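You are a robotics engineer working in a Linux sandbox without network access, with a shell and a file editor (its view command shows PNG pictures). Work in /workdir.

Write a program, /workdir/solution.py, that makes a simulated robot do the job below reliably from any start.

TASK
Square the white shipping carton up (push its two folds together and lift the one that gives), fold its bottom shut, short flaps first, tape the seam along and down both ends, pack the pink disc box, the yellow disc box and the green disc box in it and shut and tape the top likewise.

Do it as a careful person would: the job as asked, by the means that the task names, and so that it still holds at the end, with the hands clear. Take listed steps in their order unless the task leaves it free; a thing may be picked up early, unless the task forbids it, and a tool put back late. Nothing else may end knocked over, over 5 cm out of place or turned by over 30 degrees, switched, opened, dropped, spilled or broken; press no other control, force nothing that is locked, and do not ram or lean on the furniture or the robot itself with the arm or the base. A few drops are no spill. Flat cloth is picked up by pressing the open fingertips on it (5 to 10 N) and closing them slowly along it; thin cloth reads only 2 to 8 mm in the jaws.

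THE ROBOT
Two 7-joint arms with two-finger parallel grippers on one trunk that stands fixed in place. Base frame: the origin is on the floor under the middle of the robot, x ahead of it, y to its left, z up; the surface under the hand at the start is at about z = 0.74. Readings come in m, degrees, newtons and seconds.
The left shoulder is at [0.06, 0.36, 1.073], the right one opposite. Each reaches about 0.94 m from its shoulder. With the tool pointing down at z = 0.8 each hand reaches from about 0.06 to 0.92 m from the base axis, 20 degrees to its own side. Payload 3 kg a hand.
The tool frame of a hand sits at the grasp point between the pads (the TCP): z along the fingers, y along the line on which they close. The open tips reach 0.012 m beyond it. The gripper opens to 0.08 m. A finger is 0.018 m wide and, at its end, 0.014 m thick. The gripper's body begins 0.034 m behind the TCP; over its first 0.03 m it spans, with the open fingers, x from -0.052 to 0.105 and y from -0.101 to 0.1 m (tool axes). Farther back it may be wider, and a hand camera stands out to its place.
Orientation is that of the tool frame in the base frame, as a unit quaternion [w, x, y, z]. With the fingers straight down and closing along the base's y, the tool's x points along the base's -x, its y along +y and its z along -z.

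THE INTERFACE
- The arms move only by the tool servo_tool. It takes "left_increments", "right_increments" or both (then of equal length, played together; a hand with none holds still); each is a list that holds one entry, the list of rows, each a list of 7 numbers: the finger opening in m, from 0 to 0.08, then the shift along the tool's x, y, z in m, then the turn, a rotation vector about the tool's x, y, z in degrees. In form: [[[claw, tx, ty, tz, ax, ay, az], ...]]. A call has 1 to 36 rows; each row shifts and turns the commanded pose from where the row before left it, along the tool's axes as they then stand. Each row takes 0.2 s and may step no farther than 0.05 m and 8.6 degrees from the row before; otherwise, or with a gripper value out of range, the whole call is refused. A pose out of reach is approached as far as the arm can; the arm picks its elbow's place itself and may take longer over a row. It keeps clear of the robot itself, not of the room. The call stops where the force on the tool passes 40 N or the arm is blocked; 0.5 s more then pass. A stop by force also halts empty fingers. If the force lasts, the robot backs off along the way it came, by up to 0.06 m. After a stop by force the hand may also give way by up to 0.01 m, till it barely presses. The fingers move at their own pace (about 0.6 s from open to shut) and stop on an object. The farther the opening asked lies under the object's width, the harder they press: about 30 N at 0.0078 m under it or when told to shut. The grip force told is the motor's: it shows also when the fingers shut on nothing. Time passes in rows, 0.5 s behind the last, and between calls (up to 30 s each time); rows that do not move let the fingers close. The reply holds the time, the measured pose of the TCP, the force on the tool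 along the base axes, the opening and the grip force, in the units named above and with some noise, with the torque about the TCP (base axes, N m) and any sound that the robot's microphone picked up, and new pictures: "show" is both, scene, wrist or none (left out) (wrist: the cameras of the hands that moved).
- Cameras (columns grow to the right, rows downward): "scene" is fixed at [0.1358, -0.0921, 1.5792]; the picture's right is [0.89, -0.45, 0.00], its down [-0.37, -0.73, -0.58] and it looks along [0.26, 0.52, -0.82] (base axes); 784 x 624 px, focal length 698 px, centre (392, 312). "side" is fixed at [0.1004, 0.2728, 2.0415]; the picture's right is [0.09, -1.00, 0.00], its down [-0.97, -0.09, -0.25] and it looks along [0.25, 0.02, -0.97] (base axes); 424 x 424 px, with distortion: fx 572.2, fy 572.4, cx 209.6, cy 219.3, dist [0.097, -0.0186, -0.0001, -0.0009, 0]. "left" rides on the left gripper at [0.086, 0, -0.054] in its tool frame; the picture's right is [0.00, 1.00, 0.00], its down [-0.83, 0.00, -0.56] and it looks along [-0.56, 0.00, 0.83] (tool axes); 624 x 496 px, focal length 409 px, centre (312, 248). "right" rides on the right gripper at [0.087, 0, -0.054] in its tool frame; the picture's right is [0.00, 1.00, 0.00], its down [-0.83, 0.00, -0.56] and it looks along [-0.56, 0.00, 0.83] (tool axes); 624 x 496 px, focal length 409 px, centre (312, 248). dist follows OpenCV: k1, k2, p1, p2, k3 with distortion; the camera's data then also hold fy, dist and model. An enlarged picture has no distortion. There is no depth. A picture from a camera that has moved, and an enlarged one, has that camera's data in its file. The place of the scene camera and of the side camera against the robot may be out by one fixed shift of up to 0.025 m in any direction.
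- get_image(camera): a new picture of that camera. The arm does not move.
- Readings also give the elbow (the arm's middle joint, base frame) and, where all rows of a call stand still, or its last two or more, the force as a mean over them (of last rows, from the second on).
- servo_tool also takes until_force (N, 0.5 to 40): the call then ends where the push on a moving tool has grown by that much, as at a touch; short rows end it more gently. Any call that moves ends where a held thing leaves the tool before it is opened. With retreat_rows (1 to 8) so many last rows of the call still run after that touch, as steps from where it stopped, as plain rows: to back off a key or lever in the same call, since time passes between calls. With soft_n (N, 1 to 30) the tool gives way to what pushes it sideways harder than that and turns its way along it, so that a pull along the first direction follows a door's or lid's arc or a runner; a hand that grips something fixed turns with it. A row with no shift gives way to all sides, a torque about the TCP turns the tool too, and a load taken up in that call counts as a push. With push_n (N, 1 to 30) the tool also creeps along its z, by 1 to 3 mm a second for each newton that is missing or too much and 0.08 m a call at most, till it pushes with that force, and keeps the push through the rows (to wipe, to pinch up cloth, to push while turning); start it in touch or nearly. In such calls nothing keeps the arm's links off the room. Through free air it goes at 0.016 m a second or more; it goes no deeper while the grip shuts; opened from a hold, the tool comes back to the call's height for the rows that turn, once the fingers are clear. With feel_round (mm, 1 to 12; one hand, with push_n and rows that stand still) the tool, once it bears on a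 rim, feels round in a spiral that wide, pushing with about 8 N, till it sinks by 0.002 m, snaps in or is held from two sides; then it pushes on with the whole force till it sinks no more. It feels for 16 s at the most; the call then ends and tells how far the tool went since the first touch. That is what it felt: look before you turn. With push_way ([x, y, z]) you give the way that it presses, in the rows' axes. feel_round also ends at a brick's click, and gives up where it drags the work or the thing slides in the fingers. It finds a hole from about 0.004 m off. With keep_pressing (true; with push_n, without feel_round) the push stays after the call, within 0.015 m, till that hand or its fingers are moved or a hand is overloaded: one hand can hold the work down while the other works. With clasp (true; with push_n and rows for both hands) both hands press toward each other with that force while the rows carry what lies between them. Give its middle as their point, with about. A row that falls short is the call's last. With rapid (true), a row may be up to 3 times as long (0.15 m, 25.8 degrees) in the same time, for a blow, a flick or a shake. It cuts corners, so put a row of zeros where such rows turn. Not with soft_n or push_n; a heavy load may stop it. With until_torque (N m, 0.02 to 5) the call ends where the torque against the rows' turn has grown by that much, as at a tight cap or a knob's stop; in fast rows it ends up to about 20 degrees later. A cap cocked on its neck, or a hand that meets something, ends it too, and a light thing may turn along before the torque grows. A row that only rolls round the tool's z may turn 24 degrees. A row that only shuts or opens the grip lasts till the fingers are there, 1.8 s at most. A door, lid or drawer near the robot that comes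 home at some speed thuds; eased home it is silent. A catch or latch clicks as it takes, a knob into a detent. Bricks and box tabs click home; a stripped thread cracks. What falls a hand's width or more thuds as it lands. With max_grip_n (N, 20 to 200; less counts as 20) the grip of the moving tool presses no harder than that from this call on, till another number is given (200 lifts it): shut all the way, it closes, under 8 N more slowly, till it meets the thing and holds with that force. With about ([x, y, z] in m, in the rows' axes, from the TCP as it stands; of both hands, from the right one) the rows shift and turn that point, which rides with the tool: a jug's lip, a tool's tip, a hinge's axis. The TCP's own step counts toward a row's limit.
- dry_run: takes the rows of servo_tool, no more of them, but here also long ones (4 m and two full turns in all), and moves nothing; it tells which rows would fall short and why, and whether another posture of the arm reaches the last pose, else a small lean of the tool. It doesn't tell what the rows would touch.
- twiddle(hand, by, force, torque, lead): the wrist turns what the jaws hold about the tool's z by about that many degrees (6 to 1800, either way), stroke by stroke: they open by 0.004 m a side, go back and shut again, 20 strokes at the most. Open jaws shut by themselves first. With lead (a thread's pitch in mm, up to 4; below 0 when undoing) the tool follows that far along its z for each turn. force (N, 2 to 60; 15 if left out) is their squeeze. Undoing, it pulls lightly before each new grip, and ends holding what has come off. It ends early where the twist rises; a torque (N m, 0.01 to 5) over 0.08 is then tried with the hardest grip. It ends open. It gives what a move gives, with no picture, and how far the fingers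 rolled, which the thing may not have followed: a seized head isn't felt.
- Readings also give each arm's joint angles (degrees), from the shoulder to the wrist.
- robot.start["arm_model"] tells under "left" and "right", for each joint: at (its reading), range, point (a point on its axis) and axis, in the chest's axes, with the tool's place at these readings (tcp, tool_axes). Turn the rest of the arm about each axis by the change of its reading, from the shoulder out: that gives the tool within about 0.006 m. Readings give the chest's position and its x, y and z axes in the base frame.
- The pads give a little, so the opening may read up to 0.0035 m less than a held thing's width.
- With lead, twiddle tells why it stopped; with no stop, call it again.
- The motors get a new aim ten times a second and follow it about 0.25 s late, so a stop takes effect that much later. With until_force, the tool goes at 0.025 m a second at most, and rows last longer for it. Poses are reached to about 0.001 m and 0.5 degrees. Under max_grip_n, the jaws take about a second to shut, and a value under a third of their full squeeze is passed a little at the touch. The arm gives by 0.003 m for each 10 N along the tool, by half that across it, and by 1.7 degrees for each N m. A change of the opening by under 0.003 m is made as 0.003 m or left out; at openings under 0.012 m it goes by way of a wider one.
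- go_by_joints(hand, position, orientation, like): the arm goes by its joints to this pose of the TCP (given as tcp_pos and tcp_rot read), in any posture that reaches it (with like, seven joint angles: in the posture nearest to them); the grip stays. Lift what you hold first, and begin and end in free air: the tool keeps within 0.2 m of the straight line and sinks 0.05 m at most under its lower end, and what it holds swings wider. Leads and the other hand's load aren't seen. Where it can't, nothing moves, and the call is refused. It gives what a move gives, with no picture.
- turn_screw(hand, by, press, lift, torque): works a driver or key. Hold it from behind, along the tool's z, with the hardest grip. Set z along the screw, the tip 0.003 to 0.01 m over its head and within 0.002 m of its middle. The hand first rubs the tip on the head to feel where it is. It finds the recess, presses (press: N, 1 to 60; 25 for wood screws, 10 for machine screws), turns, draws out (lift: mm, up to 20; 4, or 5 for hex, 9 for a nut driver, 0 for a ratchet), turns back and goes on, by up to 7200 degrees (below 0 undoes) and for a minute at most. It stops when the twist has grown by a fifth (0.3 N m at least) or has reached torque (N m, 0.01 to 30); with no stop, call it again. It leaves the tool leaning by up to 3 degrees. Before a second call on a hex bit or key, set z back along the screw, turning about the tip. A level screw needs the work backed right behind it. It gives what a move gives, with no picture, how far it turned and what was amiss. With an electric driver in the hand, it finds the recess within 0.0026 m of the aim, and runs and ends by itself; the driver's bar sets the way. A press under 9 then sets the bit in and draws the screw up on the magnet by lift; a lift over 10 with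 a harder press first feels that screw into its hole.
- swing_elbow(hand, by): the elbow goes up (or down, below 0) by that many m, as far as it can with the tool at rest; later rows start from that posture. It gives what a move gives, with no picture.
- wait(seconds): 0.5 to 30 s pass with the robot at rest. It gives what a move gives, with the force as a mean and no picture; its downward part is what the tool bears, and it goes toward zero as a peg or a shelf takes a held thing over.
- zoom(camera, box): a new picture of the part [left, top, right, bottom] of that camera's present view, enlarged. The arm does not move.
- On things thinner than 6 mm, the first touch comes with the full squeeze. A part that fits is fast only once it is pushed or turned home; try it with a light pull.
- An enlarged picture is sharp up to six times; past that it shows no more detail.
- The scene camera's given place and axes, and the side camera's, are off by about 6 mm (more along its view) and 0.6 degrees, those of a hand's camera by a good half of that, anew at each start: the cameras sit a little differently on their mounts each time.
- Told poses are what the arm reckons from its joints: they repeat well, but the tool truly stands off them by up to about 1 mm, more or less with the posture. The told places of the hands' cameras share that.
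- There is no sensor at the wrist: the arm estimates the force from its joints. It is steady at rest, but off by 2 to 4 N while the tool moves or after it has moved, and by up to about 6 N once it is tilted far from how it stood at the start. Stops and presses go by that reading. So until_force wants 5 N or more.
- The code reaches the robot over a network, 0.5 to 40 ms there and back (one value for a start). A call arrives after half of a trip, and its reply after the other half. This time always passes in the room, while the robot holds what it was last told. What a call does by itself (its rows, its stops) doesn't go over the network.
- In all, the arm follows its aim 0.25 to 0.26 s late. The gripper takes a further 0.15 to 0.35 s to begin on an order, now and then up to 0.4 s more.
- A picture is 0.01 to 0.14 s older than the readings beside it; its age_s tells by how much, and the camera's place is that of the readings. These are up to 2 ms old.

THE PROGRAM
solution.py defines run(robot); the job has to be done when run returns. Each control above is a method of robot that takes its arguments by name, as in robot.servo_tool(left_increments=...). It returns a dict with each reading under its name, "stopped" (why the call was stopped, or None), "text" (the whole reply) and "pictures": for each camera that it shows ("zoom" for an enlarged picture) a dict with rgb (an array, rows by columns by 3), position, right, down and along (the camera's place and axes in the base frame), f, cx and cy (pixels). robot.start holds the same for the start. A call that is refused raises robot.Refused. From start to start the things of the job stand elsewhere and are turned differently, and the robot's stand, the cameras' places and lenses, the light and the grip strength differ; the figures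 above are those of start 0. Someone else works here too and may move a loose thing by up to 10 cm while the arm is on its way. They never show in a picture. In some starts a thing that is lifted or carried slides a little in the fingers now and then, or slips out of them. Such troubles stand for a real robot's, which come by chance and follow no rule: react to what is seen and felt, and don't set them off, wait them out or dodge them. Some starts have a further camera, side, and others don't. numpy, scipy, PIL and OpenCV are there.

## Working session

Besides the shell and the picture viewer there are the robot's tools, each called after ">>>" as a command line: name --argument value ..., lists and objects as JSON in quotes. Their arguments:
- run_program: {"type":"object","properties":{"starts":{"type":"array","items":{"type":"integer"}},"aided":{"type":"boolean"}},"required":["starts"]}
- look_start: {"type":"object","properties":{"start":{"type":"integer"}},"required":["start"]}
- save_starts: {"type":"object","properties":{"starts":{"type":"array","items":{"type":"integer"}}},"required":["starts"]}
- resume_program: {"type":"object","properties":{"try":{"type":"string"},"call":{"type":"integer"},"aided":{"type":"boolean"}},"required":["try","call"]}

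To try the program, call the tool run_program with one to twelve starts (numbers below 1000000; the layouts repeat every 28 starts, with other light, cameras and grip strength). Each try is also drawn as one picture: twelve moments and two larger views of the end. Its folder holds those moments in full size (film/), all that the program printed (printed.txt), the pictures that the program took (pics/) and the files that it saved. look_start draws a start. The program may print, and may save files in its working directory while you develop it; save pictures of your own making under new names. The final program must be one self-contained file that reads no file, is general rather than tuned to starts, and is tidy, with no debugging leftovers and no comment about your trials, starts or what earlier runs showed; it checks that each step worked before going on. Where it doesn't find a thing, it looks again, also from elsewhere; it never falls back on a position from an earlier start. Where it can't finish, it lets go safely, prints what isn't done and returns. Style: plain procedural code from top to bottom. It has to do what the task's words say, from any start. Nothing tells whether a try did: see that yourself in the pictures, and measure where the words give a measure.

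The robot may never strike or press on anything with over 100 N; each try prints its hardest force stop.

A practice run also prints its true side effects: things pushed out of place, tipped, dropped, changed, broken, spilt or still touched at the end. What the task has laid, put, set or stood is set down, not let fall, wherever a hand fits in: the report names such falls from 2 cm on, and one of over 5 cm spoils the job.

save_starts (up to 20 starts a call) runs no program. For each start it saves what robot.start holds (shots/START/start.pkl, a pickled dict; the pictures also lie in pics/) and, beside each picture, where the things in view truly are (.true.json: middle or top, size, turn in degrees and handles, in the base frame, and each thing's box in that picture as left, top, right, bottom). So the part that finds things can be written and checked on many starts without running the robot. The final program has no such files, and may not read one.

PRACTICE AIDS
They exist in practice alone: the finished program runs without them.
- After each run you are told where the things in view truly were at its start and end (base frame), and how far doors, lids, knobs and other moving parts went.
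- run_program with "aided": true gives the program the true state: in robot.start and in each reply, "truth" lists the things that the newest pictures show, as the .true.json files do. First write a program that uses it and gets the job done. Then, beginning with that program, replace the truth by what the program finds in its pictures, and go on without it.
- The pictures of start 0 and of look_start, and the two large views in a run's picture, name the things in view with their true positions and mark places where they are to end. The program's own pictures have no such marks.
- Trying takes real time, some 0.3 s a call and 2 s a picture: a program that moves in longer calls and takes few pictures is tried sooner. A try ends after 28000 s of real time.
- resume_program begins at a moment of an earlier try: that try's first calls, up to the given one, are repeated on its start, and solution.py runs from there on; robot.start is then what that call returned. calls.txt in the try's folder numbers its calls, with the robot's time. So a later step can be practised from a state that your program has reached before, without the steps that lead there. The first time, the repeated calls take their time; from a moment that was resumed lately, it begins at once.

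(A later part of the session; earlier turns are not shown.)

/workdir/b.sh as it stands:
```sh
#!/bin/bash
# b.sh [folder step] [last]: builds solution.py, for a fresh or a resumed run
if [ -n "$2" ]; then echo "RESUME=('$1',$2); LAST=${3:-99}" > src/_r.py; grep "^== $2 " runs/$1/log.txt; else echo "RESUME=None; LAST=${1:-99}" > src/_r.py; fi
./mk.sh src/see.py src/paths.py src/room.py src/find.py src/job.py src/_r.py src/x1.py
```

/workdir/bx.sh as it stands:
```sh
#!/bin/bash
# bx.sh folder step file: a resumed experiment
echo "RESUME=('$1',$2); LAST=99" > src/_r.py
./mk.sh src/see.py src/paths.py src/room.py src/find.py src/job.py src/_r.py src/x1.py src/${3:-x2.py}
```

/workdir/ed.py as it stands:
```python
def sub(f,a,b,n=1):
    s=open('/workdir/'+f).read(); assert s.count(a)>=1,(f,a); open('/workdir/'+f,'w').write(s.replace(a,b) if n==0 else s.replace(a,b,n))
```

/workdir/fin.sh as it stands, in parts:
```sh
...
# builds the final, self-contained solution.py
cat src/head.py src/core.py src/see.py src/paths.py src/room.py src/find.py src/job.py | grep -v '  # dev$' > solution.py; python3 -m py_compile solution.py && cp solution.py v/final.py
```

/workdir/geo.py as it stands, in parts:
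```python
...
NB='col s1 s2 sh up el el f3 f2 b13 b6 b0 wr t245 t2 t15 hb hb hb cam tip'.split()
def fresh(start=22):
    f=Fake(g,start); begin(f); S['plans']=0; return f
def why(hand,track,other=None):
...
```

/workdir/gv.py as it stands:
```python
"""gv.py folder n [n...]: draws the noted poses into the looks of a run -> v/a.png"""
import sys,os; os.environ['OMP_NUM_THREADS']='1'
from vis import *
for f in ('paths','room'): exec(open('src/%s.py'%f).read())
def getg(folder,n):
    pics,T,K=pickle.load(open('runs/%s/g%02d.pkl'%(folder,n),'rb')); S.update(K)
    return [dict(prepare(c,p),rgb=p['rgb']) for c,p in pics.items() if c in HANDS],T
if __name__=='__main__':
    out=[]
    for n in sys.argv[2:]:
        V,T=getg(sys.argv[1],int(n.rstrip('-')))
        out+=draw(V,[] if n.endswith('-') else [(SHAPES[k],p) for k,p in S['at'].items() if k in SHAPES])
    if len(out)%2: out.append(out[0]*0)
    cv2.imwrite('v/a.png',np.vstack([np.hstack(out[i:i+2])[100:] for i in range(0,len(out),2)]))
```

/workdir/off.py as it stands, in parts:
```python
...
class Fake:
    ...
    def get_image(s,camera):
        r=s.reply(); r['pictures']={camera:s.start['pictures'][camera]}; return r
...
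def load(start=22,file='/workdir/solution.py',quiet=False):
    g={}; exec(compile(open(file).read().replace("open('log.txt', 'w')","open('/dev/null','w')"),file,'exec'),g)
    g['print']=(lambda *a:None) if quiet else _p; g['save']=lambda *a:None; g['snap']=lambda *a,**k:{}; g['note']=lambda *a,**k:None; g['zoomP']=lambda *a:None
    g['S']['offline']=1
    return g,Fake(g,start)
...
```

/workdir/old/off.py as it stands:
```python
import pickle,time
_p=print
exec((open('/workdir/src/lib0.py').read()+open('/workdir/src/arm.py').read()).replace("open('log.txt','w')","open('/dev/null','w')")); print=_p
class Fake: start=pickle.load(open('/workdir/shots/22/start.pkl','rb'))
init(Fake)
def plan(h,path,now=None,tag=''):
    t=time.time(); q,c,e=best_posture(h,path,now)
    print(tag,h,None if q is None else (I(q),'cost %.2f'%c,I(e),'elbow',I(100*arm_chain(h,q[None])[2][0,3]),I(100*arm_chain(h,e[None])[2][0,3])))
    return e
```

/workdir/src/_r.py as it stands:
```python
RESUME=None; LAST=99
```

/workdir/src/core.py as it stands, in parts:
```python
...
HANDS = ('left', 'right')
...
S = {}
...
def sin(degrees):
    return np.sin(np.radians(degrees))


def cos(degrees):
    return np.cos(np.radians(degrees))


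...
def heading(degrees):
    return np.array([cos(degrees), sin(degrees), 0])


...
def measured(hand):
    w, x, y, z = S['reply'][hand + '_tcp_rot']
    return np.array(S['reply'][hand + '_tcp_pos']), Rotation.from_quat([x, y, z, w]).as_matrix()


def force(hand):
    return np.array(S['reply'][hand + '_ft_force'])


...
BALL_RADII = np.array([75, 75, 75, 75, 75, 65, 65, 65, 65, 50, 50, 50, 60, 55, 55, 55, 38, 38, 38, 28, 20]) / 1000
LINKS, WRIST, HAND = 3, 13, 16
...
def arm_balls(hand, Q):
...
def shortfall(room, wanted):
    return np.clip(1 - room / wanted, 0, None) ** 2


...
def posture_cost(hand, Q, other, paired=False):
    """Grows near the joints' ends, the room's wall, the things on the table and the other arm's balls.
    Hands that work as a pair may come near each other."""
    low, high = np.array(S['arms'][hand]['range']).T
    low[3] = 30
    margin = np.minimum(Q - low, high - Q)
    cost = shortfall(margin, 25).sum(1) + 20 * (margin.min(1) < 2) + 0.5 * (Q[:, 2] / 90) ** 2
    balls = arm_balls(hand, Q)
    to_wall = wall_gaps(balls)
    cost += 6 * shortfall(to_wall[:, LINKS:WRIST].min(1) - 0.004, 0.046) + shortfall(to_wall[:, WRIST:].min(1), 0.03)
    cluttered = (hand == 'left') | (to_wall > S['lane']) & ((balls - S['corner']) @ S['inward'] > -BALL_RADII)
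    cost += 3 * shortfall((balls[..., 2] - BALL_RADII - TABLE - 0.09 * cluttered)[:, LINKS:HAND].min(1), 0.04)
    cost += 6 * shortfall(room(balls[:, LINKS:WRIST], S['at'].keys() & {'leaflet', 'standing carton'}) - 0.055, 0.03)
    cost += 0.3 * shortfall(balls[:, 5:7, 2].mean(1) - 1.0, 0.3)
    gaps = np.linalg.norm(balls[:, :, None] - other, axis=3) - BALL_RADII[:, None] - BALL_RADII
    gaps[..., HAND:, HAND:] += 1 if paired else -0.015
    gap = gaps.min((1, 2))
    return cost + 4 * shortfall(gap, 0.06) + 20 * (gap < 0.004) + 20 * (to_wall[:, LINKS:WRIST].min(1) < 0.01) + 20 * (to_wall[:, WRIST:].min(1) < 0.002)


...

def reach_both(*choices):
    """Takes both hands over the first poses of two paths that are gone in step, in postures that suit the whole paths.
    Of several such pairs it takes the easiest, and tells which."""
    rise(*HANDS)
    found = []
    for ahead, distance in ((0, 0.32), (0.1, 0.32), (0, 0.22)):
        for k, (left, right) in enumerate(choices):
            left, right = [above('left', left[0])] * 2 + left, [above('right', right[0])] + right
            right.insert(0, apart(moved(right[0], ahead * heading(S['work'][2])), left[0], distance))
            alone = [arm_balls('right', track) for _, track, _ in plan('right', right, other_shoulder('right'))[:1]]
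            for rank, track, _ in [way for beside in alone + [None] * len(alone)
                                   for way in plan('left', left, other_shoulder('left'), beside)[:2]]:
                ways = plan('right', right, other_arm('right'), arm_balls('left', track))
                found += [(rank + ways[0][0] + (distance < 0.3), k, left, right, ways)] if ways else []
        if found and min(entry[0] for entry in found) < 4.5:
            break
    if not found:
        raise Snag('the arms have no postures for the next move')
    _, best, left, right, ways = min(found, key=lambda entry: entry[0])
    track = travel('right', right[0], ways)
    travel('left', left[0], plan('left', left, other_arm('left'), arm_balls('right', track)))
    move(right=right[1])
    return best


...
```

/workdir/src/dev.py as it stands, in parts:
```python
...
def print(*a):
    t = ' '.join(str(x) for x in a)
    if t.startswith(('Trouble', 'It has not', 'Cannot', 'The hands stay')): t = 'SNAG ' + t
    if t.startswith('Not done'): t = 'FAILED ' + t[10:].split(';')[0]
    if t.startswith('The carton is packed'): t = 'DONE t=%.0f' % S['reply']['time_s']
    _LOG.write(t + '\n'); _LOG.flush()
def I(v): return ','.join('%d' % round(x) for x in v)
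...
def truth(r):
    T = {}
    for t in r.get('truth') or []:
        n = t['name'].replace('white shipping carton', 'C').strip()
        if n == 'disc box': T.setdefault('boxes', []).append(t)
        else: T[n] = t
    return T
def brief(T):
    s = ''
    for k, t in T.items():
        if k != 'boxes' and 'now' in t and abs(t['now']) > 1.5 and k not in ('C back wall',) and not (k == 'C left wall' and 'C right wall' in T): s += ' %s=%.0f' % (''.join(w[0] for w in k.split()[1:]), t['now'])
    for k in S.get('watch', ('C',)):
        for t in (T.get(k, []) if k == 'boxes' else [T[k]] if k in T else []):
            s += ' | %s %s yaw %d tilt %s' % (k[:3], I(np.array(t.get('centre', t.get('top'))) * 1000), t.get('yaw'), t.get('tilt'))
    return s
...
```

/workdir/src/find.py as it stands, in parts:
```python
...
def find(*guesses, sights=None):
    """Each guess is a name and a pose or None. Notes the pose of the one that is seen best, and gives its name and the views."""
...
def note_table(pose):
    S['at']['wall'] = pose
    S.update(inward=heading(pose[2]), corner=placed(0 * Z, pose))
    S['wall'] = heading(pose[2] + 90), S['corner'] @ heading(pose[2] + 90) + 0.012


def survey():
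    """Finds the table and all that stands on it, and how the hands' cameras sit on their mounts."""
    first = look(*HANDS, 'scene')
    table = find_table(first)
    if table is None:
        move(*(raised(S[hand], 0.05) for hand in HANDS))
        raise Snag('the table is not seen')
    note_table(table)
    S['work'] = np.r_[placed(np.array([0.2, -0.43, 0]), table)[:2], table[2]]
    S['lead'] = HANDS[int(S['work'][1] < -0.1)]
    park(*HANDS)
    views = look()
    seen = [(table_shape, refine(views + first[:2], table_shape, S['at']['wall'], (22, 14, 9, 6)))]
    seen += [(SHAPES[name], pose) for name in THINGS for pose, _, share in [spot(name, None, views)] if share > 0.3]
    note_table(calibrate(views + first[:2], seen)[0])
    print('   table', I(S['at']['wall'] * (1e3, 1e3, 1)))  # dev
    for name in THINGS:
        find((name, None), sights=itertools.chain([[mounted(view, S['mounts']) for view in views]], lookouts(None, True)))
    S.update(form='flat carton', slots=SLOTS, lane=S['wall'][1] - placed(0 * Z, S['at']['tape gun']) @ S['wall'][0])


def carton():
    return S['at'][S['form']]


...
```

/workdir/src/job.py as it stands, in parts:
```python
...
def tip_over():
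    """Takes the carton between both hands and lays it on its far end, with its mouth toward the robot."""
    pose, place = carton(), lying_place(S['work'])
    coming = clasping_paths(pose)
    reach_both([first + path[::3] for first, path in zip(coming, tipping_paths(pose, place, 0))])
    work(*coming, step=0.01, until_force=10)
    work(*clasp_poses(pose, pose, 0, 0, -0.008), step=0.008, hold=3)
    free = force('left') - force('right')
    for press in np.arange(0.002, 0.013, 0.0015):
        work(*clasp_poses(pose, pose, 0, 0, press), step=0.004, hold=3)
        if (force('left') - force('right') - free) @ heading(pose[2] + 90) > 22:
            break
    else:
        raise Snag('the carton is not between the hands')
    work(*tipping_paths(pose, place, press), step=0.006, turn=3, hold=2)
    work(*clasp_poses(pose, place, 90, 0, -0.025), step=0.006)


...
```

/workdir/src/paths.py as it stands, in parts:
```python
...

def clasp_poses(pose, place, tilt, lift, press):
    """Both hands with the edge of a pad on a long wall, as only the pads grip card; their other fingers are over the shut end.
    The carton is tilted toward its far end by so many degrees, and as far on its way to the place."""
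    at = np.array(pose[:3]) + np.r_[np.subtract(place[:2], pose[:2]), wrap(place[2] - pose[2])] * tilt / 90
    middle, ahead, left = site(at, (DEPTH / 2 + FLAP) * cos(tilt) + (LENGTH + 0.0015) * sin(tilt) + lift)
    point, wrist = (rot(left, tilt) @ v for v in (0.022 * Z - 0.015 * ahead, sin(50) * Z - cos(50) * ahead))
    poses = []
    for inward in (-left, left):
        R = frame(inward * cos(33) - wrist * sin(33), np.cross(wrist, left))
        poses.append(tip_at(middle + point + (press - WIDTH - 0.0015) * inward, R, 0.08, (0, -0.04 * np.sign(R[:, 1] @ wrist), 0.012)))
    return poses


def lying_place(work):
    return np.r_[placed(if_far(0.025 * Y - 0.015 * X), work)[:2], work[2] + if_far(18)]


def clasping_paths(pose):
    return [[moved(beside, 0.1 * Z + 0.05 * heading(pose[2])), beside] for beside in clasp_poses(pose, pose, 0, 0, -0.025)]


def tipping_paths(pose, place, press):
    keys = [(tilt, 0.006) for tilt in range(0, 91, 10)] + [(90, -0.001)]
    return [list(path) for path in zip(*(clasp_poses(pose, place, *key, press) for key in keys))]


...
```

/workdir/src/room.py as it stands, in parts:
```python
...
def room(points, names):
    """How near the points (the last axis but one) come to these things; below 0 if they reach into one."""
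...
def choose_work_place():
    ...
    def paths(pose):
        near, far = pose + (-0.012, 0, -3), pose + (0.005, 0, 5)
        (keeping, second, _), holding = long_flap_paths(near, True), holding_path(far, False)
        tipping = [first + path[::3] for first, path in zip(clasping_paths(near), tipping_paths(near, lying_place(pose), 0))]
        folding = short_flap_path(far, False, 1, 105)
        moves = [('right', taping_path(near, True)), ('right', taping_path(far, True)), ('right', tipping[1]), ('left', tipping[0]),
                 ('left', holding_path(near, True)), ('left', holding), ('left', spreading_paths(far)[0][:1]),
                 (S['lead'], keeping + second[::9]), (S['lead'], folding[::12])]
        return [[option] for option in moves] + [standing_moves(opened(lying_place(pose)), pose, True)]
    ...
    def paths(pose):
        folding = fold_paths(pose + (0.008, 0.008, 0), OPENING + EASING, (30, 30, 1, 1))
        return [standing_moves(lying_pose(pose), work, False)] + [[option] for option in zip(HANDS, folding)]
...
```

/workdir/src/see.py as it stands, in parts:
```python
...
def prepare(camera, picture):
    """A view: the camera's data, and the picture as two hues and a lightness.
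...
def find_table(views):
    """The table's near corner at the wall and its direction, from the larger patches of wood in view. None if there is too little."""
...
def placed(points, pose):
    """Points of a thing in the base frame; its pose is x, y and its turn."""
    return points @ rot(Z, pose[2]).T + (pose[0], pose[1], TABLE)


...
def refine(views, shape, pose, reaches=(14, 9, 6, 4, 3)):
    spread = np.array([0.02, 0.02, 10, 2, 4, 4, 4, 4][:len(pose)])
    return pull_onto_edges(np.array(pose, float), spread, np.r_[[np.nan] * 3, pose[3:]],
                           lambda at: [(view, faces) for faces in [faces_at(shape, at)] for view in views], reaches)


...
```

```bash
cd /workdir && sed -n '/^== 3/,/^== 4/p' runs/106_start76/log.txt | cut -c1-200; head -8 runs/106_start86/calls.txt; cat > t32.py <<'EOF'
from t5 import *
import geo; G=geo.g
f=fresh(86%28); pics,T,K=pickle.load(open('runs/106_start86/g01.pkl','rb')); S['casts']={}
V=[prepare(c,pics[c]) for c in ('left','right','scene')]
print(pics['left']['position'],find_table(V))
st=pickle.load(open('runs/106_start86/state01.pkl','rb')); print(st['wall'],st['at']['wall']); s0=pickle.load(open('runs/106_start86/state00.pkl','rb')); print(s0['left'][0])
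S.update(st); why('left',[np.array([17,-42,-18,146,-11,74,-13.])])
f=fresh(76%28); S.update(pickle.load(open('runs/106_start76/state03.pkl','rb')))
L=np.array([-5,-14,-1,95,1,99,-90.]); why('right',[np.array([63,49,22,59,-62,110,-76.])],arm_balls('left',L[None]))
a=arm_balls('right',np.array([[63,49,22,59,-62,110,-76.]]))[0]; b=arm_balls('left',L[None])[0]; D=np.linalg.norm(a[:,None]-b[None],axis=2)-BALL_RADII[:,None]-BALL_RADII
for k in np.argsort(D.ravel())[:6]: i,j=np.unravel_index(k,D.shape); print(NB[i],NB[j],int(D[i,j]*1e3),I(a[i]*1e3),I(b[j]*1e3))
EOF
python3 t32.py; python3 gv.py 106_start86 1- >/dev/null
```

```text
== 3 stand it bottom up t=190 call=60 g=10 cpu=65
  again lyinslee 550,210,327,18,-4,-2,0,-1 q0.62 err -1,-1,0
   stand right 33
     !! t=200.0 right hand out of reach, approached as far as the arm can: row 2 (row 2: the arm would meet the other arm; short by 0.012 m and 0.
     !! t=200.7 right hand out of reach, approached as far as the arm can: row 1 (row 1: the arm would meet the other arm; short by 0.02 m and 0.0
     !! t=201.4 right hand out of reach, approached as far as the arm can: row 1 (row 1: the arm would meet the other arm; short by 0.02 m and 0.0
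SNAG Trouble while trying to stand it bottom up: the right hand does not reach its place.
   <snag> rw=72 | C 590,271,838 yaw -123 tilt 72
[snag] t=201.4 | L p=514,401,1336 e=0,2,1 F=2,0,1 q=-5,-14,-1,95,1,99,-90 | R p=391,244,1040 e=0,0,0 F=1,-1,0 q=63,49,22,59,-62,110,-76
  see lyinslee 549,210,327,18,-3,-3,0,-1 q0.61 err -2,-1,0
     truth  lw=72 | C 590,271,838 yaw -123 tilt 72
SNAG It has not worked to stand it bottom up.
  again lyinslee 550,210,327,18,-4,-3,0,-1 q0.62 err -1,-1,0
   stand right 33
     !! t=224.3 right hand out of reach, approached as far as the arm can: row 3 (row 3: the arm would meet the other arm; short by 0.036 m and 0.
     !! t=225.1 right hand out of reach, approached as far as the arm can: row 1 (row 1: the arm would meet the other arm; short by 0.018 m and 0.
     !! t=225.8 right hand out of reach, approached as far as the arm can: row 1 (row 1: the arm would meet the other arm; short by 0.018 m and 0.
SNAG Trouble while trying to stand it bottom up: the right hand does not reach its place.
   <snag> rw=72 | C 590,271,838 yaw -123 tilt 72
[snag] t=225.8 | L p=513,400,1336 e=0,0,0 F=2,1,0 q=-2,-14,-3,95,0,99,-90 | R p=390,245,1029 e=0,0,0 F=-1,-1,1 q=62,50,23,59,-63,110,-75
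  see lyinslee 549,210,327,18,-2,-2,0,-1 q0.59 err -2,-1,0
     truth  lw=72 | C 590,271,838 yaw -123 tilt 72
SNAG It has not worked to stand it bottom up.
  again lyinslee 550,210,327,18,-4,-2,0,-1 q0.62 err -1,-1,0
   stand right 33
     ?? t=250.0 right drift from 66,48,20,52,-63,115,-82 to 51,68,47,60,-84,113,-63 not 63,60,20,61,-62,101,-66
     !! t=269.3 right hand out of reach, approached as far as the arm can: row 3 (row 3: the arm is stretched; short by 0.032 m and 0.0 degrees)
  see stanslee 535,134,1,3,-1,0,-2,0 q0.51 err -1,-2,1
     truth  rw=87 | C 539,207,860 yaw 180 tilt 90
== 4 fold the short bottom flaps t=277 call=113 g=18 cpu=75
1 0.1 s get_image
2 0.2 s get_image
3 0.3 s get_image
4 1.6 s servo_tool
5 3.6 s servo_tool
6 5.0 s servo_tool
7 5.0 s get_image
8 6.6 s wait
[0.2769 0.4259 1.0658] [ 0.40543298  0.57426497 -0.5       ]
(array([-0.00430022,  0.99999075,  0.        ]), np.float64(0.547733204958877)) [0.42056026 0.53754668 0.24638534]
[0.3629 0.426  1.012 ]
  l 17,-42,-18,146,-11,74,-13      lim q4 28 wall el 4 low 138
  r 63,49,22,59,-62,110,-76        lim q4 34 wall t245 155 low 138 gap wr-s2 79
wr s2 79 239,296,1198 65,300,1073
t245 s1 91 247,389,1177 55,420,1073
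wr sh 92 239,296,1198 22,357,1226
t245 s2 97 247,389,1177 65,300,1073
t2 s2 101 274,362,1152 65,300,1073
t245 sh 103 247,389,1177 22,357,1226
```

View /workdir/v/a.png

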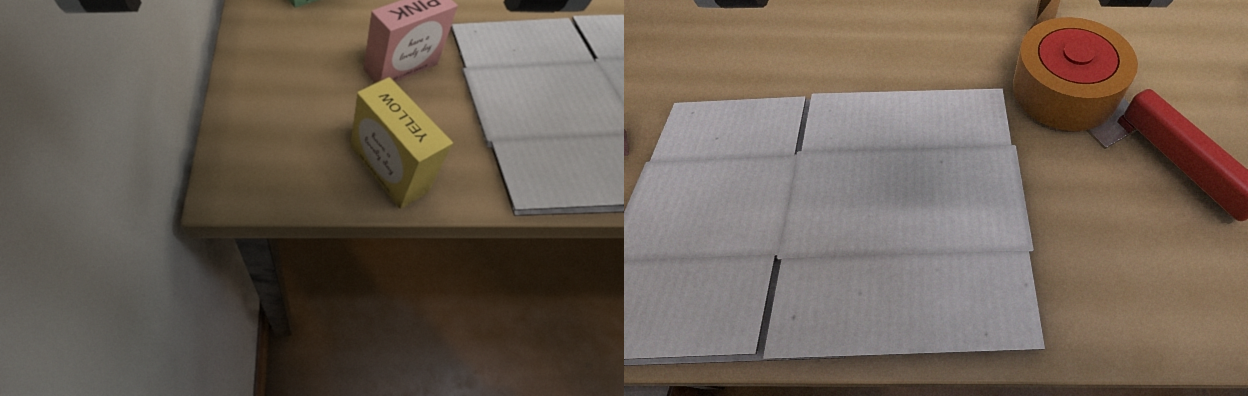

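```bash
cd /workdir && grep -l "meet the other arm" runs/*/log.txt | tr '\n' ' '; grep -h "meet the other" runs/0[89]*/log.txt runs/10[0-5]*/log.txt | cut -c1-150 | head; cat > t33.py <<'EOF'
from t5 import *
import geo,glob; G=geo.g
def job(d):
    try: pics,T,K=pickle.load(open(d+'/g01.pkl','rb')); st=pickle.load(open(d+'/state01.pkl','rb')); s0=pickle.load(open(d+'/state00.pkl','rb'))
    except Exception: return None
    if 'scene' not in pics: return None
    f=fresh(0); S['left']=s0['left']; V=[prepare(c,pics[c]) for c in ('left','right','scene')]; w=st['at']['wall']; n=heading(w[2]+90)[:2]
    def err(t): # wall's offset near the left elbow
        p=w[:2]-0.25*heading(w[2])[:2]; return 1e3*((t[:2]-p)@heading(t[2]+90)[:2])
    t=find_table(V)
    if t is None: return None
    return d[5:],err(t),err(refine(V[:2],table_shape,t,(30,22,14,9,6))),err(refine(V,table_shape,t,(30,22,14,9,6))),err(refine(V[:2],table_shape,t,(45,30,22,14,9,6)))
if __name__=='__main__':
    D=[d for r in ('080','083','089','096','104','106') for d in glob.glob('runs/%s_start*'%r)]
    with Pool(2) as P: R=[r for r in P.map(job,D) if r]
    E=np.array([r[1:] for r in R]); print(len(E)); print(np.round(np.percentile(E,[0,5,25,50,75,95,100],axis=0)))
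    for r in R:
        if np.abs(r[1:]).max()>22: print(r[0],I(r[1:]))
EOF
python3 t33.py
```

```text
runs/060_start17/log.txt runs/065_start17/log.txt runs/065_start9/log.txt runs/077_start19/log.txt runs/077_start3/log.txt runs/106_start76/log.txt 35
[[-33. -11. -23. -11.]
 [-22.  -9. -17.  -7.]
 [ -8.  -2.  -5.  -2.]
 [ -2.  -0.  -1.   0.]
 [  7.   2.   4.   2.]
 [ 18.   5.  16.   5.]
 [ 40.   9.  49.   9.]]
096_start81 -33,-7,-23,-7
106_start86 40,-2,49,-2
```

```bash
cd /workdir && for f in 060_start17 065_start17 065_start9 077_start19 077_start3; do echo "# $f"; grep -A6 -m1 "meet the other arm" runs/$f/log.txt | grep -E "meet|\[snag\]" | cut -c1-200 | sed -n '1p;$p'; done; grep -B3 -A3 "stand right" runs/106_start76/log.txt | grep reach
```

```text
# 060_start17
     !! t=273.4 right hand out of reach, approached as far as the arm can: row 5 (row 5: the arm would meet the other arm; short by 0.012 m and 1.
[snag] t=274.8 | L p=720,95,1096 e=-9,4,1 F=1,0,-1 g=0.0 q=19,56,5,27,0,112,-96 | R p=461,89,1103 e=0,0,0 F=0,-1,0 g=0.0 q=41,4,10,111,-15,58,-1
# 065_start17
     !! t=175.8 right hand out of reach, approached as far as the arm can: row 3 (row 3: the arm would meet the other arm; short by 0.036 m and 0.
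[snag] t=177.3 | L p=296,409,1279 e=0,0,0 F=-1,0,1 q=8,-59,-12,135,-4,98,-49 | R p=342,181,1040 e=0,0,0 F=-1,-2,0 q=42,22,42,112,-80,88,-69
# 065_start9
     !! t=192.7 right hand out of reach, approached as far as the arm can: row 3 (row 3: the arm would meet the other arm; short by 0.025 m and 0.
     !! t=196.7 right hand out of reach, approached as far as the arm can: row 1 (row 1: the arm would meet the other arm; short by 0.004 m and 0.
# 077_start19
     !! t=169.5 right hand out of reach, approached as far as the arm can: row 12 (row 12: the arm would meet the other arm; short by 0.018 m and 
     !! t=172.1 left hand out of reach, approached as far as the arm can: row 3 (row 3: the arm would meet the other arm; short by 0.005 m and 0.0
# 077_start3
     !! t=161.6 right hand out of reach, approached as far as the arm can: row 3 (row 3: the arm would meet the other arm; short by 0.006 m and 0.
[snag] t=163.1 | L p=253,337,1282 e=1,0,0 F=-2,2,-2 q=2,-67,-2,138,6,101,-40 | R p=286,127,1009 e=0,0,0 F=-2,-2,2 q=44,14,42,126,-75,84,-62
     !! t=200.0 right hand out of reach, approached as far as the arm can: row 2 (row 2: the arm would meet the other arm; short by 0.012 m and 0.
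     !! t=200.7 right hand out of reach, approached as far as the arm can: row 1 (row 1: the arm would meet the other arm; short by 0.02 m and 0.0
     !! t=201.4 right hand out of reach, approached as far as the arm can: row 1 (row 1: the arm would meet the other arm; short by 0.02 m and 0.0
     !! t=224.3 right hand out of reach, approached as far as the arm can: row 3 (row 3: the arm would meet the other arm; short by 0.036 m and 0.
     !! t=225.1 right hand out of reach, approached as far as the arm can: row 1 (row 1: the arm would meet the other arm; short by 0.018 m and 0.
     !! t=225.8 right hand out of reach, approached as far as the arm can: row 1 (row 1: the arm would meet the other arm; short by 0.018 m and 0.
     !! t=269.3 right hand out of reach, approached as far as the arm can: row 3 (row 3: the arm is stretched; short by 0.032 m and 0.0 degrees)
```

```bash
cd /workdir && cat > t34.py <<'EOF'
from t5 import *
import geo; G=geo.g
f=fresh(20)
for L,R in (([8,-59,-12,135,-4,98,-49],[42,22,42,112,-80,88,-69]),([2,-67,-2,138,6,101,-40],[44,14,42,126,-75,84,-62]),([-5,-14,-1,95,1,99,-90],[63,49,22,59,-62,110,-76]),([-2,-14,-3,95,0,99,-90],[62,50,23,59,-63,110,-75]),([-2,-14,-3,95,0,99,-90],[66,48,20,52,-63,115,-82]),([19,56,5,27,0,112,-96],[41,4,10,111,-15,58,-1])):
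    a=arm_balls('right',np.array([R],float))[0]; b=arm_balls('left',np.array([L],float))[0]; C=np.linalg.norm(a[:,None]-b[None],axis=2); D=C-BALL_RADII[:,None]-BALL_RADII
    print(' | '.join('%s-%s %d (%s)'%(NB[i],NB[j],D[i,j]*1e3,I(a[i]*1e3)) for k in np.argsort(D.ravel())[:4] for i,j in [np.unravel_index(k,D.shape)]))
EOF
python3 t34.py
```

```text
t245-s2 -14 (119,231,1136) | t2-s2 10 (159,221,1118) | t15-s2 48 (203,211,1098) | wr-s2 73 (159,152,1173)
t245-s2 2 (64,171,1102) | t2-s2 15 (104,162,1084) | t15-s2 43 (148,153,1063) | wr-s2 84 (111,100,1146)
wr-s2 79 (239,296,1198) | t245-s1 90 (247,389,1177) | wr-sh 92 (239,296,1198) | t245-s2 97 (247,389,1177)
wr-s2 81 (245,296,1188) | t245-s1 89 (254,389,1166) | wr-sh 100 (245,296,1188) | t245-s2 100 (254,389,1166)
wr-sh 81 (228,298,1253) | wr-el 93 (228,298,1253) | t245-sh 94 (243,391,1238) | b0-f2 102 (285,298,1315)
hb-el 4 (391,123,1157) | t15-f2 19 (428,90,1250) | t2-f2 22 (416,91,1298) | t15-b13 22 (428,90,1250)
```

```bash
cd /workdir && cat > /tmp/e.py <<'EOF'
from ed import sub
sub('src/find.py', "    note_table(table)\n", "    note_table(refine(first[:2], table_shape, table, (30, 22, 14, 9, 6)))\n")
sub('src/find.py', "    S['work'] = np.r_[placed(np.array([0.2, -0.43, 0]), table)[:2], table[2]]", "    S['work'] = np.r_[placed(np.array([0.2, -0.43, 0]), table)[:2], table[2]]")
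sub('src/core.py', "cost = shortfall(margin, 25).sum(1) + 20 * (margin.min(1) < 2) + 0.5 * (Q[:, 2] / 90) ** 2", "cost = shortfall(margin, 25).sum(1) + 11 * (margin.min(1) < 2) + 9 * (margin.min(1) < 0) + 0.5 * (Q[:, 2] / 90) ** 2")
sub('src/core.py', "    gaps[..., HAND:, HAND:] += 1 if paired else -0.015\n", "    gaps[..., HAND:, HAND:] += 1 if paired else -0.015\n    gaps[..., WRIST - 1, :LINKS] -= 0.075\n")
sub('src/core.py', "found += [(rank + ways[0][0] + (distance < 0.3), k, left, right, ways)] if ways else []\n        if found and min(entry[0] for entry in found) < 4.5:", "found += [(rank + ways[0][0] + (distance < 0.3) + dislike * k, k, left, right, ways)] if ways else []\n        if found and min(entry[0] for entry in found) < 4.5:")
sub('src/core.py', "def reach_both(*choices):", "def reach_both(*choices, dislike=0):")
sub('src/core.py', "Of several such pairs it takes the easiest, and tells which.", "Of several such pairs, each disliked by so much more than the one before, it takes the easiest, and tells which.")
sub('src/paths.py', "def clasp_poses(pose, place, tilt, lift, press):", "def clasp_poses(pose, place, tilt, lift, press, steep):")
sub('src/paths.py', "sin(50) * Z - cos(50) * ahead))", "sin(steep) * Z - cos(steep) * ahead))")
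sub('src/paths.py', "The carton is tilted toward its far end by so many degrees, and as far on its way to the place.", "The carton is tilted toward its far end by so many degrees, and as far on its way to the place.\n    While it is upright, the wrists are so steeply above and behind the pads.")
sub('src/paths.py', "def clasping_paths(pose):", "def clasping_paths(pose, steep=50):")
sub('src/paths.py', "clasp_poses(pose, pose, 0, 0, -0.025)]", "clasp_poses(pose, pose, 0, 0, -0.025, steep)]")
sub('src/paths.py', "def tipping_paths(pose, place, press):", "def tipping_paths(pose, place, press, steep=50):")
sub('src/paths.py', "clasp_poses(pose, place, *key, press) for", "clasp_poses(pose, place, *key, press, steep) for")
sub('src/job.py', """    pose, place = carton(), lying_place(S['work'])
    coming = clasping_paths(pose)
    reach_both([first + path[::3] for first, path in zip(coming, tipping_paths(pose, place, 0))])
    work(*coming, step=0.01, until_force=10)
    work(*clasp_poses(pose, pose, 0, 0, -0.008), step=0.008, hold=3)
""", """    pose, place, slopes = carton(), lying_place(S['work']), (50, 65)
    steep = slopes[reach_both(*(tipping_outline(pose, place, steep) for steep in slopes), dislike=1.5)]
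    print('   steep', steep)  # dev
    work(*clasping_paths(pose, steep), step=0.01, until_force=10)
    work(*clasp_poses(pose, pose, 0, 0, -0.008, steep), step=0.008, hold=3)
""")
sub('src/job.py', "clasp_poses(pose, pose, 0, 0, press), step", "clasp_poses(pose, pose, 0, 0, press, steep), step")
sub('src/job.py', "tipping_paths(pose, place, press), step", "tipping_paths(pose, place, press, steep), step")
sub('src/job.py', "clasp_poses(pose, place, 90, 0, -0.025), step", "clasp_poses(pose, place, 90, 0, -0.025, steep), step")
sub('src/paths.py', "def clasping_paths(pose, steep=50):", "def clasping_paths(pose, steep):")
sub('src/paths.py', "\n\nSLOTS = ", "\n\ndef tipping_outline(pose, place, steep=50):\n    return [first + path[::3] for first, path in zip(clasping_paths(pose, steep), tipping_paths(pose, place, 0, steep))]\n\n\nSLOTS = ")
sub('src/room.py', "        tipping = [first + path[::3] for first, path in zip(clasping_paths(near), tipping_paths(near, lying_place(pose), 0))]\n", "        tipping = tipping_outline(near, lying_place(pose))\n")
EOF
python3 /tmp/e.py; cat > src/x2.py <<'EOF'
_work = work
def work(left=None, right=None, **o):
    if isinstance(left, list) and len(left) > 40 and o.get('hold') == 2 and S['k'] == 2:
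        f0 = force('left'), force('right'); a = heading(carton()[2] + 90)
        for k in range(0, len(left), 2):
            _work(left[k:k + 2], right[k:k + 2])
            if k > 6: print(k + 2, 'L %d,%d R %d,%d' % ((force('left') - f0[0]) @ a, (force('left') - f0[0])[2], (force('right') - f0[1]) @ a, (force('right') - f0[1])[2]), brief(truth(S['robot'].get_image(camera='scene'))) if k in (12, 16, 20, 24, 30, 40, 50) else '')
    else: _work(left, right, **o)
_R = RESUMING
def RESUMING(robot, to_do):
    global LAST
    _R(robot, to_do); LAST = RESUME[1]
EOF
./bx.sh 106_start86 2; grep -n "" runs/106_start86/calls.txt | sed -n 53,56p
```

```text
53:53 110.2 s get_image
54:54 110.2 s get_image
55:55 115.6 s servo_tool
56:56 119.5 s servo_tool
```

>>> resume_program --try "106_start86" --call 54 --aided true

```text
start 86: the program ran to its end; ended at 219 s after 56 calls; force stops 0; side effects: none; picture: runs/107_start86/film.png
truly, at the start (base frame, m): white shipping carton middle [0.553, 0.167, 0.741], turned -88.0 degrees; disc box middle [0.604, 0.334, 0.778], turned 118.0 degrees; white shipping carton inside top [0.508, 0.165, 0.813], turned -88.0 degrees; disc box middle [0.476, 0.361, 0.778], turned 31.0 degrees; disc box middle [0.737, 0.425, 0.778], turned 119.0 degrees; white shipping carton back bottom flap middle [0.473, 0.024, 0.75], turned to 0.0 degrees (shut 90.0, open 0.0); white shipping carton right bottom flap middle [0.477, -0.006, 0.744], turned to -0.0 degrees (shut 90.0, open 0.0); white shipping carton back wall middle [0.558, 0.027, 0.75], turned to 178.0 degrees (shut 90.0, open 0.0); white shipping carton right wall middle [0.559, -0.003, 0.744], turned to 2.0 degrees (shut 90.0, open 0.0); white shipping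 carton back top flap middle [0.643, 0.03, 0.75], turned to 0.0 degrees (shut 90.0, open 0.0); white shipping carton right top flap middle [0.641, 0.0, 0.744], turned to -0.0 degrees (shut 90.0, open 0.0); white shipping carton front bottom flap middle [0.468, 0.164, 0.741], turned to 0.0 degrees (shut 90.0, open 0.0); white shipping carton left bottom flap middle [0.47, 0.194, 0.747], turned to 0.0 degrees (shut 90.0, open 0.0); white shipping carton left wall middle [0.552, 0.197, 0.747], turned to 2.0 degrees (shut 90.0, open 0.0); red tape gun middle [0.659, -0.159, 0.769], turned 31.0 degrees; white shipping carton front top flap middle [0.638, 0.17, 0.741], turned to 0.0 degrees (shut 90.0, open 0.0)
truly, at the end (base frame, m): white shipping carton middle [0.616, 0.231, 0.839], turned -110.0 degrees; disc box middle [0.605, 0.413, 0.778], turned 118.0 degrees; white shipping carton inside top [0.55, 0.182, 0.859], turned -110.0 degrees; disc box middle [0.476, 0.361, 0.778], turned 31.0 degrees; disc box middle [0.737, 0.425, 0.778], turned 119.0 degrees; white shipping carton left bottom flap middle [0.524, 0.218, 0.937], turned to 0.0 degrees (shut 90.0, open 0.0); white shipping carton left wall middle [0.6, 0.19, 0.937], turned to 73.9 degrees (shut 90.0, open 0.0); white shipping carton left top flap middle [0.677, 0.161, 0.937], turned to 0.0 degrees (shut 90.0, open 0.0); white shipping carton front bottom flap middle [0.536, 0.261, 0.839], turned to 0.1 degrees (shut 90.0, open 0.0); white shipping carton back bottom flap middle [0.486, 0.127, 0.84], turned to 0.0 degrees (shut 90.0, open 0.0); white shipping carton back wall middle [0.566, 0.097, 0.84], turned to 106.1 degrees (shut 90.0, open 0.0); white shipping carton back top flap middle [0.646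, 0.067, 0.84], turned to 0.0 degrees (shut 90.0, open 0.0)
truly, parts that move: white shipping carton back bottom flap turns from 90 (shut) to 0 (open) degrees: 0 at the start, 0 to 0 on the way, 0 at the end; white shipping carton right bottom flap turns from 90 (shut) to 0 (open) degrees: -0 at the start, -0 to -0 on the way, -0 at the end; white shipping carton back wall turns from 90 (shut) to 0 (open) degrees: 178 at the start, 47.5 to 178 on the way, 106.1 at the end; white shipping carton right wall turns from 90 (shut) to 0 (open) degrees: 2 at the start, 2 to 132.5 on the way, 73.9 at the end; white shipping carton back top flap turns from 90 (shut) to 0 (open) degrees: 0 at the start, 0 to 0 on the way, 0 at the end; white shipping carton right top flap turns from 90 (shut) to 0 (open) degrees: -0 at the start, -0 to -0 on the way, 0 at the end; white shipping carton front bottom flap turns from 90 (shut) to 0 (open) degrees: 0 at the start, 0 to 0.1 on the way, 0.1 at the end; white shipping carton left bottom flap turns from 90 (shut) to 0 (open) degrees: 0 at the start, 0 to 0 on the way, 0 at the end
```

```bash
cd /workdir && cut -c1-200 runs/107_start86/log.txt
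```

```text
== 2 square the carton up t=110 call=54 g=10 cpu=0
  again flatcart 576,120,340 q0.65 err 3,1,1
10 L 12,0 R -14,3 
12 L 18,0 R -21,5 
14 L 23,-1 R -24,-2  rw=2 | C 598,186,742 yaw -110 tilt 0
16 L 25,-3 R -25,0 
18 L 22,-2 R -24,2  rw=16 | C 598,186,741 yaw -110 tilt 0
20 L 19,-2 R -19,3 
22 L 17,-1 R -18,3  rw=30 | C 597,184,756 yaw -110 tilt 8
24 L 15,-2 R -15,2 
26 L 13,0 R -13,2  rw=42 | C 596,180,775 yaw -110 tilt 20
28 L 12,-1 R -9,1 
30 L 9,0 R -14,2 
32 L 7,0 R -11,1  rw=64 | C 594,173,797 yaw -111 tilt 34
34 L 3,-1 R -4,-2 
36 L 2,-3 R -4,-3 
38 L 3,-2 R -2,-3 
40 L 1,-3 R -3,-2 
42 L 2,-2 R -2,-3  rw=102 | C 589,161,824 yaw -111 tilt 55
44 L 1,-2 R -1,-2 
46 L 3,-3 R -2,-2 
48 L 0,-3 R -2,-3 
50 L 3,-3 R -2,-2 
  see lyinslee 591,165,340,16,-4,6,2,2 q0.60 err 0,1,0
     truth  lw=74 | C 616,231,839 yaw -110 tilt 74
FAILED stand it bottom up
```

```bash
cd /workdir && ./b.sh 106_start86 2 2
```

```text
== 2 square the carton up t=110 call=54 g=10 cpu=51
```

>>> resume_program --try "106_start86" --call 54 --aided true

```text
start 86: the program ran to its end; ended at 208 s after 28 calls; force stops 0; side effects: none; picture: runs/108_start86/film.png
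truly, at the start (base frame, m): white shipping carton middle [0.553, 0.167, 0.741], turned -88.0 degrees; disc box middle [0.604, 0.334, 0.778], turned 118.0 degrees; white shipping carton inside top [0.508, 0.165, 0.813], turned -88.0 degrees; disc box middle [0.476, 0.361, 0.778], turned 31.0 degrees; disc box middle [0.737, 0.425, 0.778], turned 119.0 degrees; white shipping carton back bottom flap middle [0.473, 0.024, 0.75], turned to 0.0 degrees (shut 90.0, open 0.0); white shipping carton right bottom flap middle [0.477, -0.006, 0.744], turned to -0.0 degrees (shut 90.0, open 0.0); white shipping carton back wall middle [0.558, 0.027, 0.75], turned to 178.0 degrees (shut 90.0, open 0.0); white shipping carton right wall middle [0.559, -0.003, 0.744], turned to 2.0 degrees (shut 90.0, open 0.0); white shipping carton back top flap middle [0.643, 0.03, 0.75], turned to 0.0 degrees (shut 90.0, open 0.0); white shipping carton right top flap middle [0.641, 0.0, 0.744], turned to -0.0 degrees (shut 90.0, open 0.0); white shipping carton front bottom flap middle [0.468, 0.164, 0.741], turned to 0.0 degrees (shut 90.0, open 0.0); white shipping carton left bottom flap middle [0.47, 0.194, 0.747], turned to 0.0 degrees (shut 90.0, open 0.0); white shipping carton left wall middle [0.552, 0.197, 0.747], turned to 2.0 degrees (shut 90.0, open 0.0); red tape gun middle [0.659, -0.159, 0.769], turned 31.0 degrees; white shipping carton front top flap middle [0.638, 0.17, 0.741], turned to 0.0 degrees (shut 90.0, open 0.0)
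truly, at the end (base frame, m): white shipping carton middle [0.616, 0.232, 0.838], turned -110.0 degrees; disc box middle [0.605, 0.413, 0.778], turned 118.0 degrees; disc box middle [0.476, 0.361, 0.778], turned 31.0 degrees; disc box middle [0.737, 0.425, 0.778], turned 119.0 degrees; white shipping carton left bottom flap middle [0.525, 0.222, 0.936], turned to 0.0 degrees (shut 90.0, open 0.0); white shipping carton left wall middle [0.602, 0.193, 0.936], turned to 72.6 degrees (shut 90.0, open 0.0); white shipping carton left top flap middle [0.679, 0.165, 0.936], turned to 0.0 degrees (shut 90.0, open 0.0); white shipping carton front bottom flap middle [0.536, 0.262, 0.838], turned to 0.1 degrees (shut 90.0, open 0.0); white shipping carton back bottom flap middle [0.486, 0.128, 0.839], turned to 0.0 degrees (shut 90.0, open 0.0); white shipping carton back wall middle [0.567, 0.098, 0.839], turned to 107.4 degrees (shut 90.0, open 0.0); white shipping carton back top flap middle [0.647, 0.069, 0.839], turned to 0.0 degrees (shut 90.0, open 0.0)
truly, parts that move: white shipping carton back bottom flap turns from 90 (shut) to 0 (open) degrees: 0 at the start, 0 to 0 on the way, 0 at the end; white shipping carton right bottom flap turns from 90 (shut) to 0 (open) degrees: -0 at the start, -0 to -0 on the way, -0 at the end; white shipping carton back wall turns from 90 (shut) to 0 (open) degrees: 178 at the start, 48.3 to 178 on the way, 107.4 at the end; white shipping carton right wall turns from 90 (shut) to 0 (open) degrees: 2 at the start, 2 to 131.7 on the way, 72.6 at the end; white shipping carton back top flap turns from 90 (shut) to 0 (open) degrees: 0 at the start, 0 to 0 on the way, 0 at the end; white shipping carton right top flap turns from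 90 (shut) to 0 (open) degrees: -0 at the start, -0 to -0 on the way, -0 at the end; white shipping carton front bottom flap turns from 90 (shut) to 0 (open) degrees: 0 at the start, 0 to 0.1 on the way, 0.1 at the end; white shipping carton left bottom flap turns from 90 (shut) to 0 (open) degrees: 0 at the start, 0 to 0 on the way, 0 at the end
```

```bash
cd /workdir && cut -c1-200 runs/108_start86/log.txt; grep -h -A3 "square the carton up: a move" runs/0[6-9]*/log.txt runs/10[0-5]*/log.txt | cut -c1-220
```

```text
== 2 square the carton up t=110 call=54 g=10 cpu=0
  again flatcart 575,120,340 q0.65 
  see lyinslee 592,167,340,17,-4,6,2,1 q0.60 err 0,2,0
     truth  lw=73 | C 616,232,838 yaw -110 tilt 73
FAILED stand it bottom up
SNAG Trouble while trying to square the carton up: a move was stopped: stopped in row 4 (left hand): the force on the tool passed its limit at 40 N (the readings are from after the stop); the commanded pose is now the me
   <snag> rw=2
[snag] t=140.8 | L p=447,310,753 e=0,0,0 F=0,-1,1 q=11,22,-2,154,6,4,93 | R p=449,-70,754 e=0,0,0 F=-2,2,1 q=34,28,2,137,-4,15,-50
  see flatcart 449,119,0 q0.65 err 0,-2,0
--
SNAG Trouble while trying to square the carton up: a move was stopped: stopped in row 16 (right hand): the force on the tool passed its limit at 40 N (the readings are from after the stop); the commanded pose is now the 
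   <snag> rw=74 | C 539,221,836 yaw -95 tilt 70
[snag] t=128.5 | L p=540,264,942 e=0,0,0 F=1,2,2 q=11,1,1,138,0,41,97 | R p=521,33,755 e=0,0,0 F=1,-1,2 q=32,40,11,118,50,12,-94
  see lyinslee 529,144,-5,17,-3,0,1,1 q0.58 err -3,-1,0
--
SNAG Trouble while trying to square the carton up: a move was stopped: stopped in row 16 (right hand): the force on the tool passed its limit at 40 N (the readings are from after the stop); the commanded pose is now the 
   <snag> rw=74
[snag] t=151.0 | L p=505,338,943 e=0,0,0 F=0,1,1 q=-7,-6,10,146,2,39,87 | R p=487,109,754 e=0,0,0 F=-3,-1,1 q=26,44,22,116,13,6,-59
  see lyinslee 497,220,-5,17,-4,4,2,1 q0.63 err 0,-1,-1
--
SNAG Trouble while trying to square the carton up: a move was stopped: stopped in row 16 (right hand): the force on the tool passed its limit at 40 N (the readings are from after the stop); the commanded pose is now the 
   <snag> rw=2
[snag] t=102.7 | L p=651,305,755 e=0,0,0 F=1,0,-1 q=3,38,2,115,-6,26,66 | R p=452,9,753 e=0,0,0 F=-2,-1,0 q=46,33,-2,126,3,22,-15
  see flatcart 550,158,326 q0.65 
--
SNAG Trouble while trying to square the carton up: a move was stopped: stopped in row 10 (right hand): the force on the tool passed its limit at 40 N (the readings are from after the stop); the commanded pose is now the 
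   <snag> rw=2
[snag] t=98.9 | L p=448,336,752 e=0,0,0 F=1,0,1 q=8,22,-2,154,10,4,99 | R p=525,-13,753 e=0,0,0 F=1,0,0 q=37,37,0,118,0,25,-65
  see flatcart 487,160,13 q0.66 
```

```bash
cd /workdir && (nohup python3 sim.py $(seq 0 27) > v/sim_b.txt 2>&1 &) ; sleep 20; cat > src/x2.py <<'EOF'
_R = RESUMING
def RESUMING(robot, to_do):
    global LAST
    _R(robot, to_do); S['gun place'] = S['at']['tape gun']; LAST = RESUME[1] + 1
    for h in HANDS: S[h] = measured(h) + (0.08,)
EOF
./bx.sh 106_start83 6; sed -n 118,134p runs/106_start83/calls.txt
```

```text
118 342.7 s servo_tool
119 350.0 s servo_tool
120 350.0 s get_image
121 351.6 s wait
122 352.6 s servo_tool
123 354.3 s servo_tool
124 355.6 s servo_tool
125 358.6 s servo_tool
126 359.5 s servo_tool
127 360.6 s servo_tool
128 366.7 s servo_tool
129 369.1 s servo_tool
130 369.2 s get_image
131 369.2 s get_image
132 372.6 s servo_tool
133 376.1 s servo_tool
134 376.2 s get_image
```

>>> resume_program --try "106_start83" --call 131 --aided true

```text
start 83: the program ran to its end; ended at 640 s after 124 calls; force stops 0; side effects: none; picture: runs/109_start83/film.png
truly, at the start (base frame, m): white shipping carton middle [0.529, 0.355, 0.741], turned -101.0 degrees; disc box middle [0.356, 0.47, 0.778], turned -9.0 degrees; white shipping carton inside top [0.485, 0.364, 0.813], turned -101.0 degrees; disc box middle [0.326, 0.401, 0.778], turned -27.0 degrees; disc box middle [0.486, 0.531, 0.778], turned -111.0 degrees; white shipping carton right wall middle [0.495, 0.188, 0.744], turned to 2.0 degrees (shut 90.0, open 0.0); white shipping carton back wall middle [0.501, 0.218, 0.75], turned to 178.0 degrees (shut 90.0, open 0.0); white shipping carton right top flap middle [0.575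, 0.172, 0.744], turned to -0.0 degrees (shut 90.0, open 0.0); white shipping carton right bottom flap middle [0.415, 0.205, 0.744], turned to -0.0 degrees (shut 90.0, open 0.0); white shipping carton back top flap middle [0.585, 0.201, 0.75], turned to 0.0 degrees (shut 90.0, open 0.0); white shipping carton back bottom flap middle [0.417, 0.235, 0.75], turned to 0.0 degrees (shut 90.0, open 0.0); white shipping carton left bottom flap middle [0.454, 0.401, 0.747], turned to 0.0 degrees (shut 90.0, open 0.0); white shipping carton front bottom flap middle [0.445, 0.372, 0.741], turned to 0.0 degrees (shut 90.0, open 0.0); red tape gun middle [0.557, -0.18, 0.769], turned 3.0 degrees; white shipping carton left wall middle [0.535, 0.385, 0.747], turned to 2.0 degrees (shut 90.0, open 0.0); leaflet middle [0.785, 0.239, 0.873], turned -93.0 degrees
truly, at the end (base frame, m): white shipping carton middle [0.488, 0.189, 0.86], turned -174.0 degrees; disc box middle [0.356, 0.47, 0.778], turned -9.0 degrees; white shipping carton inside top [0.496, 0.117, 0.905], turned -174.0 degrees; disc box middle [0.326, 0.401, 0.778], turned -27.0 degrees; disc box middle [0.486, 0.531, 0.778], turned -111.0 degrees; white shipping carton front bottom flap middle [0.492, 0.153, 0.91], turned to 90.3 degrees (shut 90.0, open 0.0); white shipping carton right bottom flap middle [0.43, 0.11, 0.907], turned to 90.0 degrees (shut 90.0, open 0.0); white shipping carton back bottom flap middle [0.499, 0.081, 0.91], turned to 90.1 degrees (shut 90.0, open 0.0); white shipping carton right wall middle [0.395, 0.107, 0.86], turned to 89.7 degrees (shut 90.0, open 0.0); white shipping carton back wall middle [0.503, 0.046, 0.86], turned to 90.3 degrees (shut 90.0, open 0.0); white shipping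 carton left bottom flap middle [0.561, 0.124, 0.907], turned to 90.0 degrees (shut 90.0, open 0.0); white shipping carton left wall middle [0.597, 0.128, 0.86], turned to 89.7 degrees (shut 90.0, open 0.0)
truly, parts that move: white shipping carton right wall turns from 90 (shut) to 0 (open) degrees: 2 at the start, 2 to 131.3 on the way, 89.7 at the end; white shipping carton back wall turns from 90 (shut) to 0 (open) degrees: 178 at the start, 48.7 to 178 on the way, 90.3 at the end; white shipping carton right top flap turns from 90 (shut) to 0 (open) degrees: -0 at the start, -0 to 1.2 on the way, 1 at the end; white shipping carton right bottom flap turns from 90 (shut) to 0 (open) degrees: -0 at the start, -0 to 109.4 on the way, 90 at the end; white shipping carton back top flap turns from 90 (shut) to 0 (open) degrees: 0 at the start, -0.2 to 2.5 on the way, 0.8 at the end; white shipping carton back bottom flap turns from 90 (shut) to 0 (open) degrees: 0 at the start, -1.8 to 90.3 on the way, 90.1 at the end; white shipping carton left bottom flap turns from 90 (shut) to 0 (open) degrees: 0 at the start, 0 to 106.3 on the way, 90 at the end; white shipping carton front bottom flap turns from 90 (shut) to 0 (open) degrees: 0 at the start, -1.5 to 90.3 on the way, 90.3 at the end
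```

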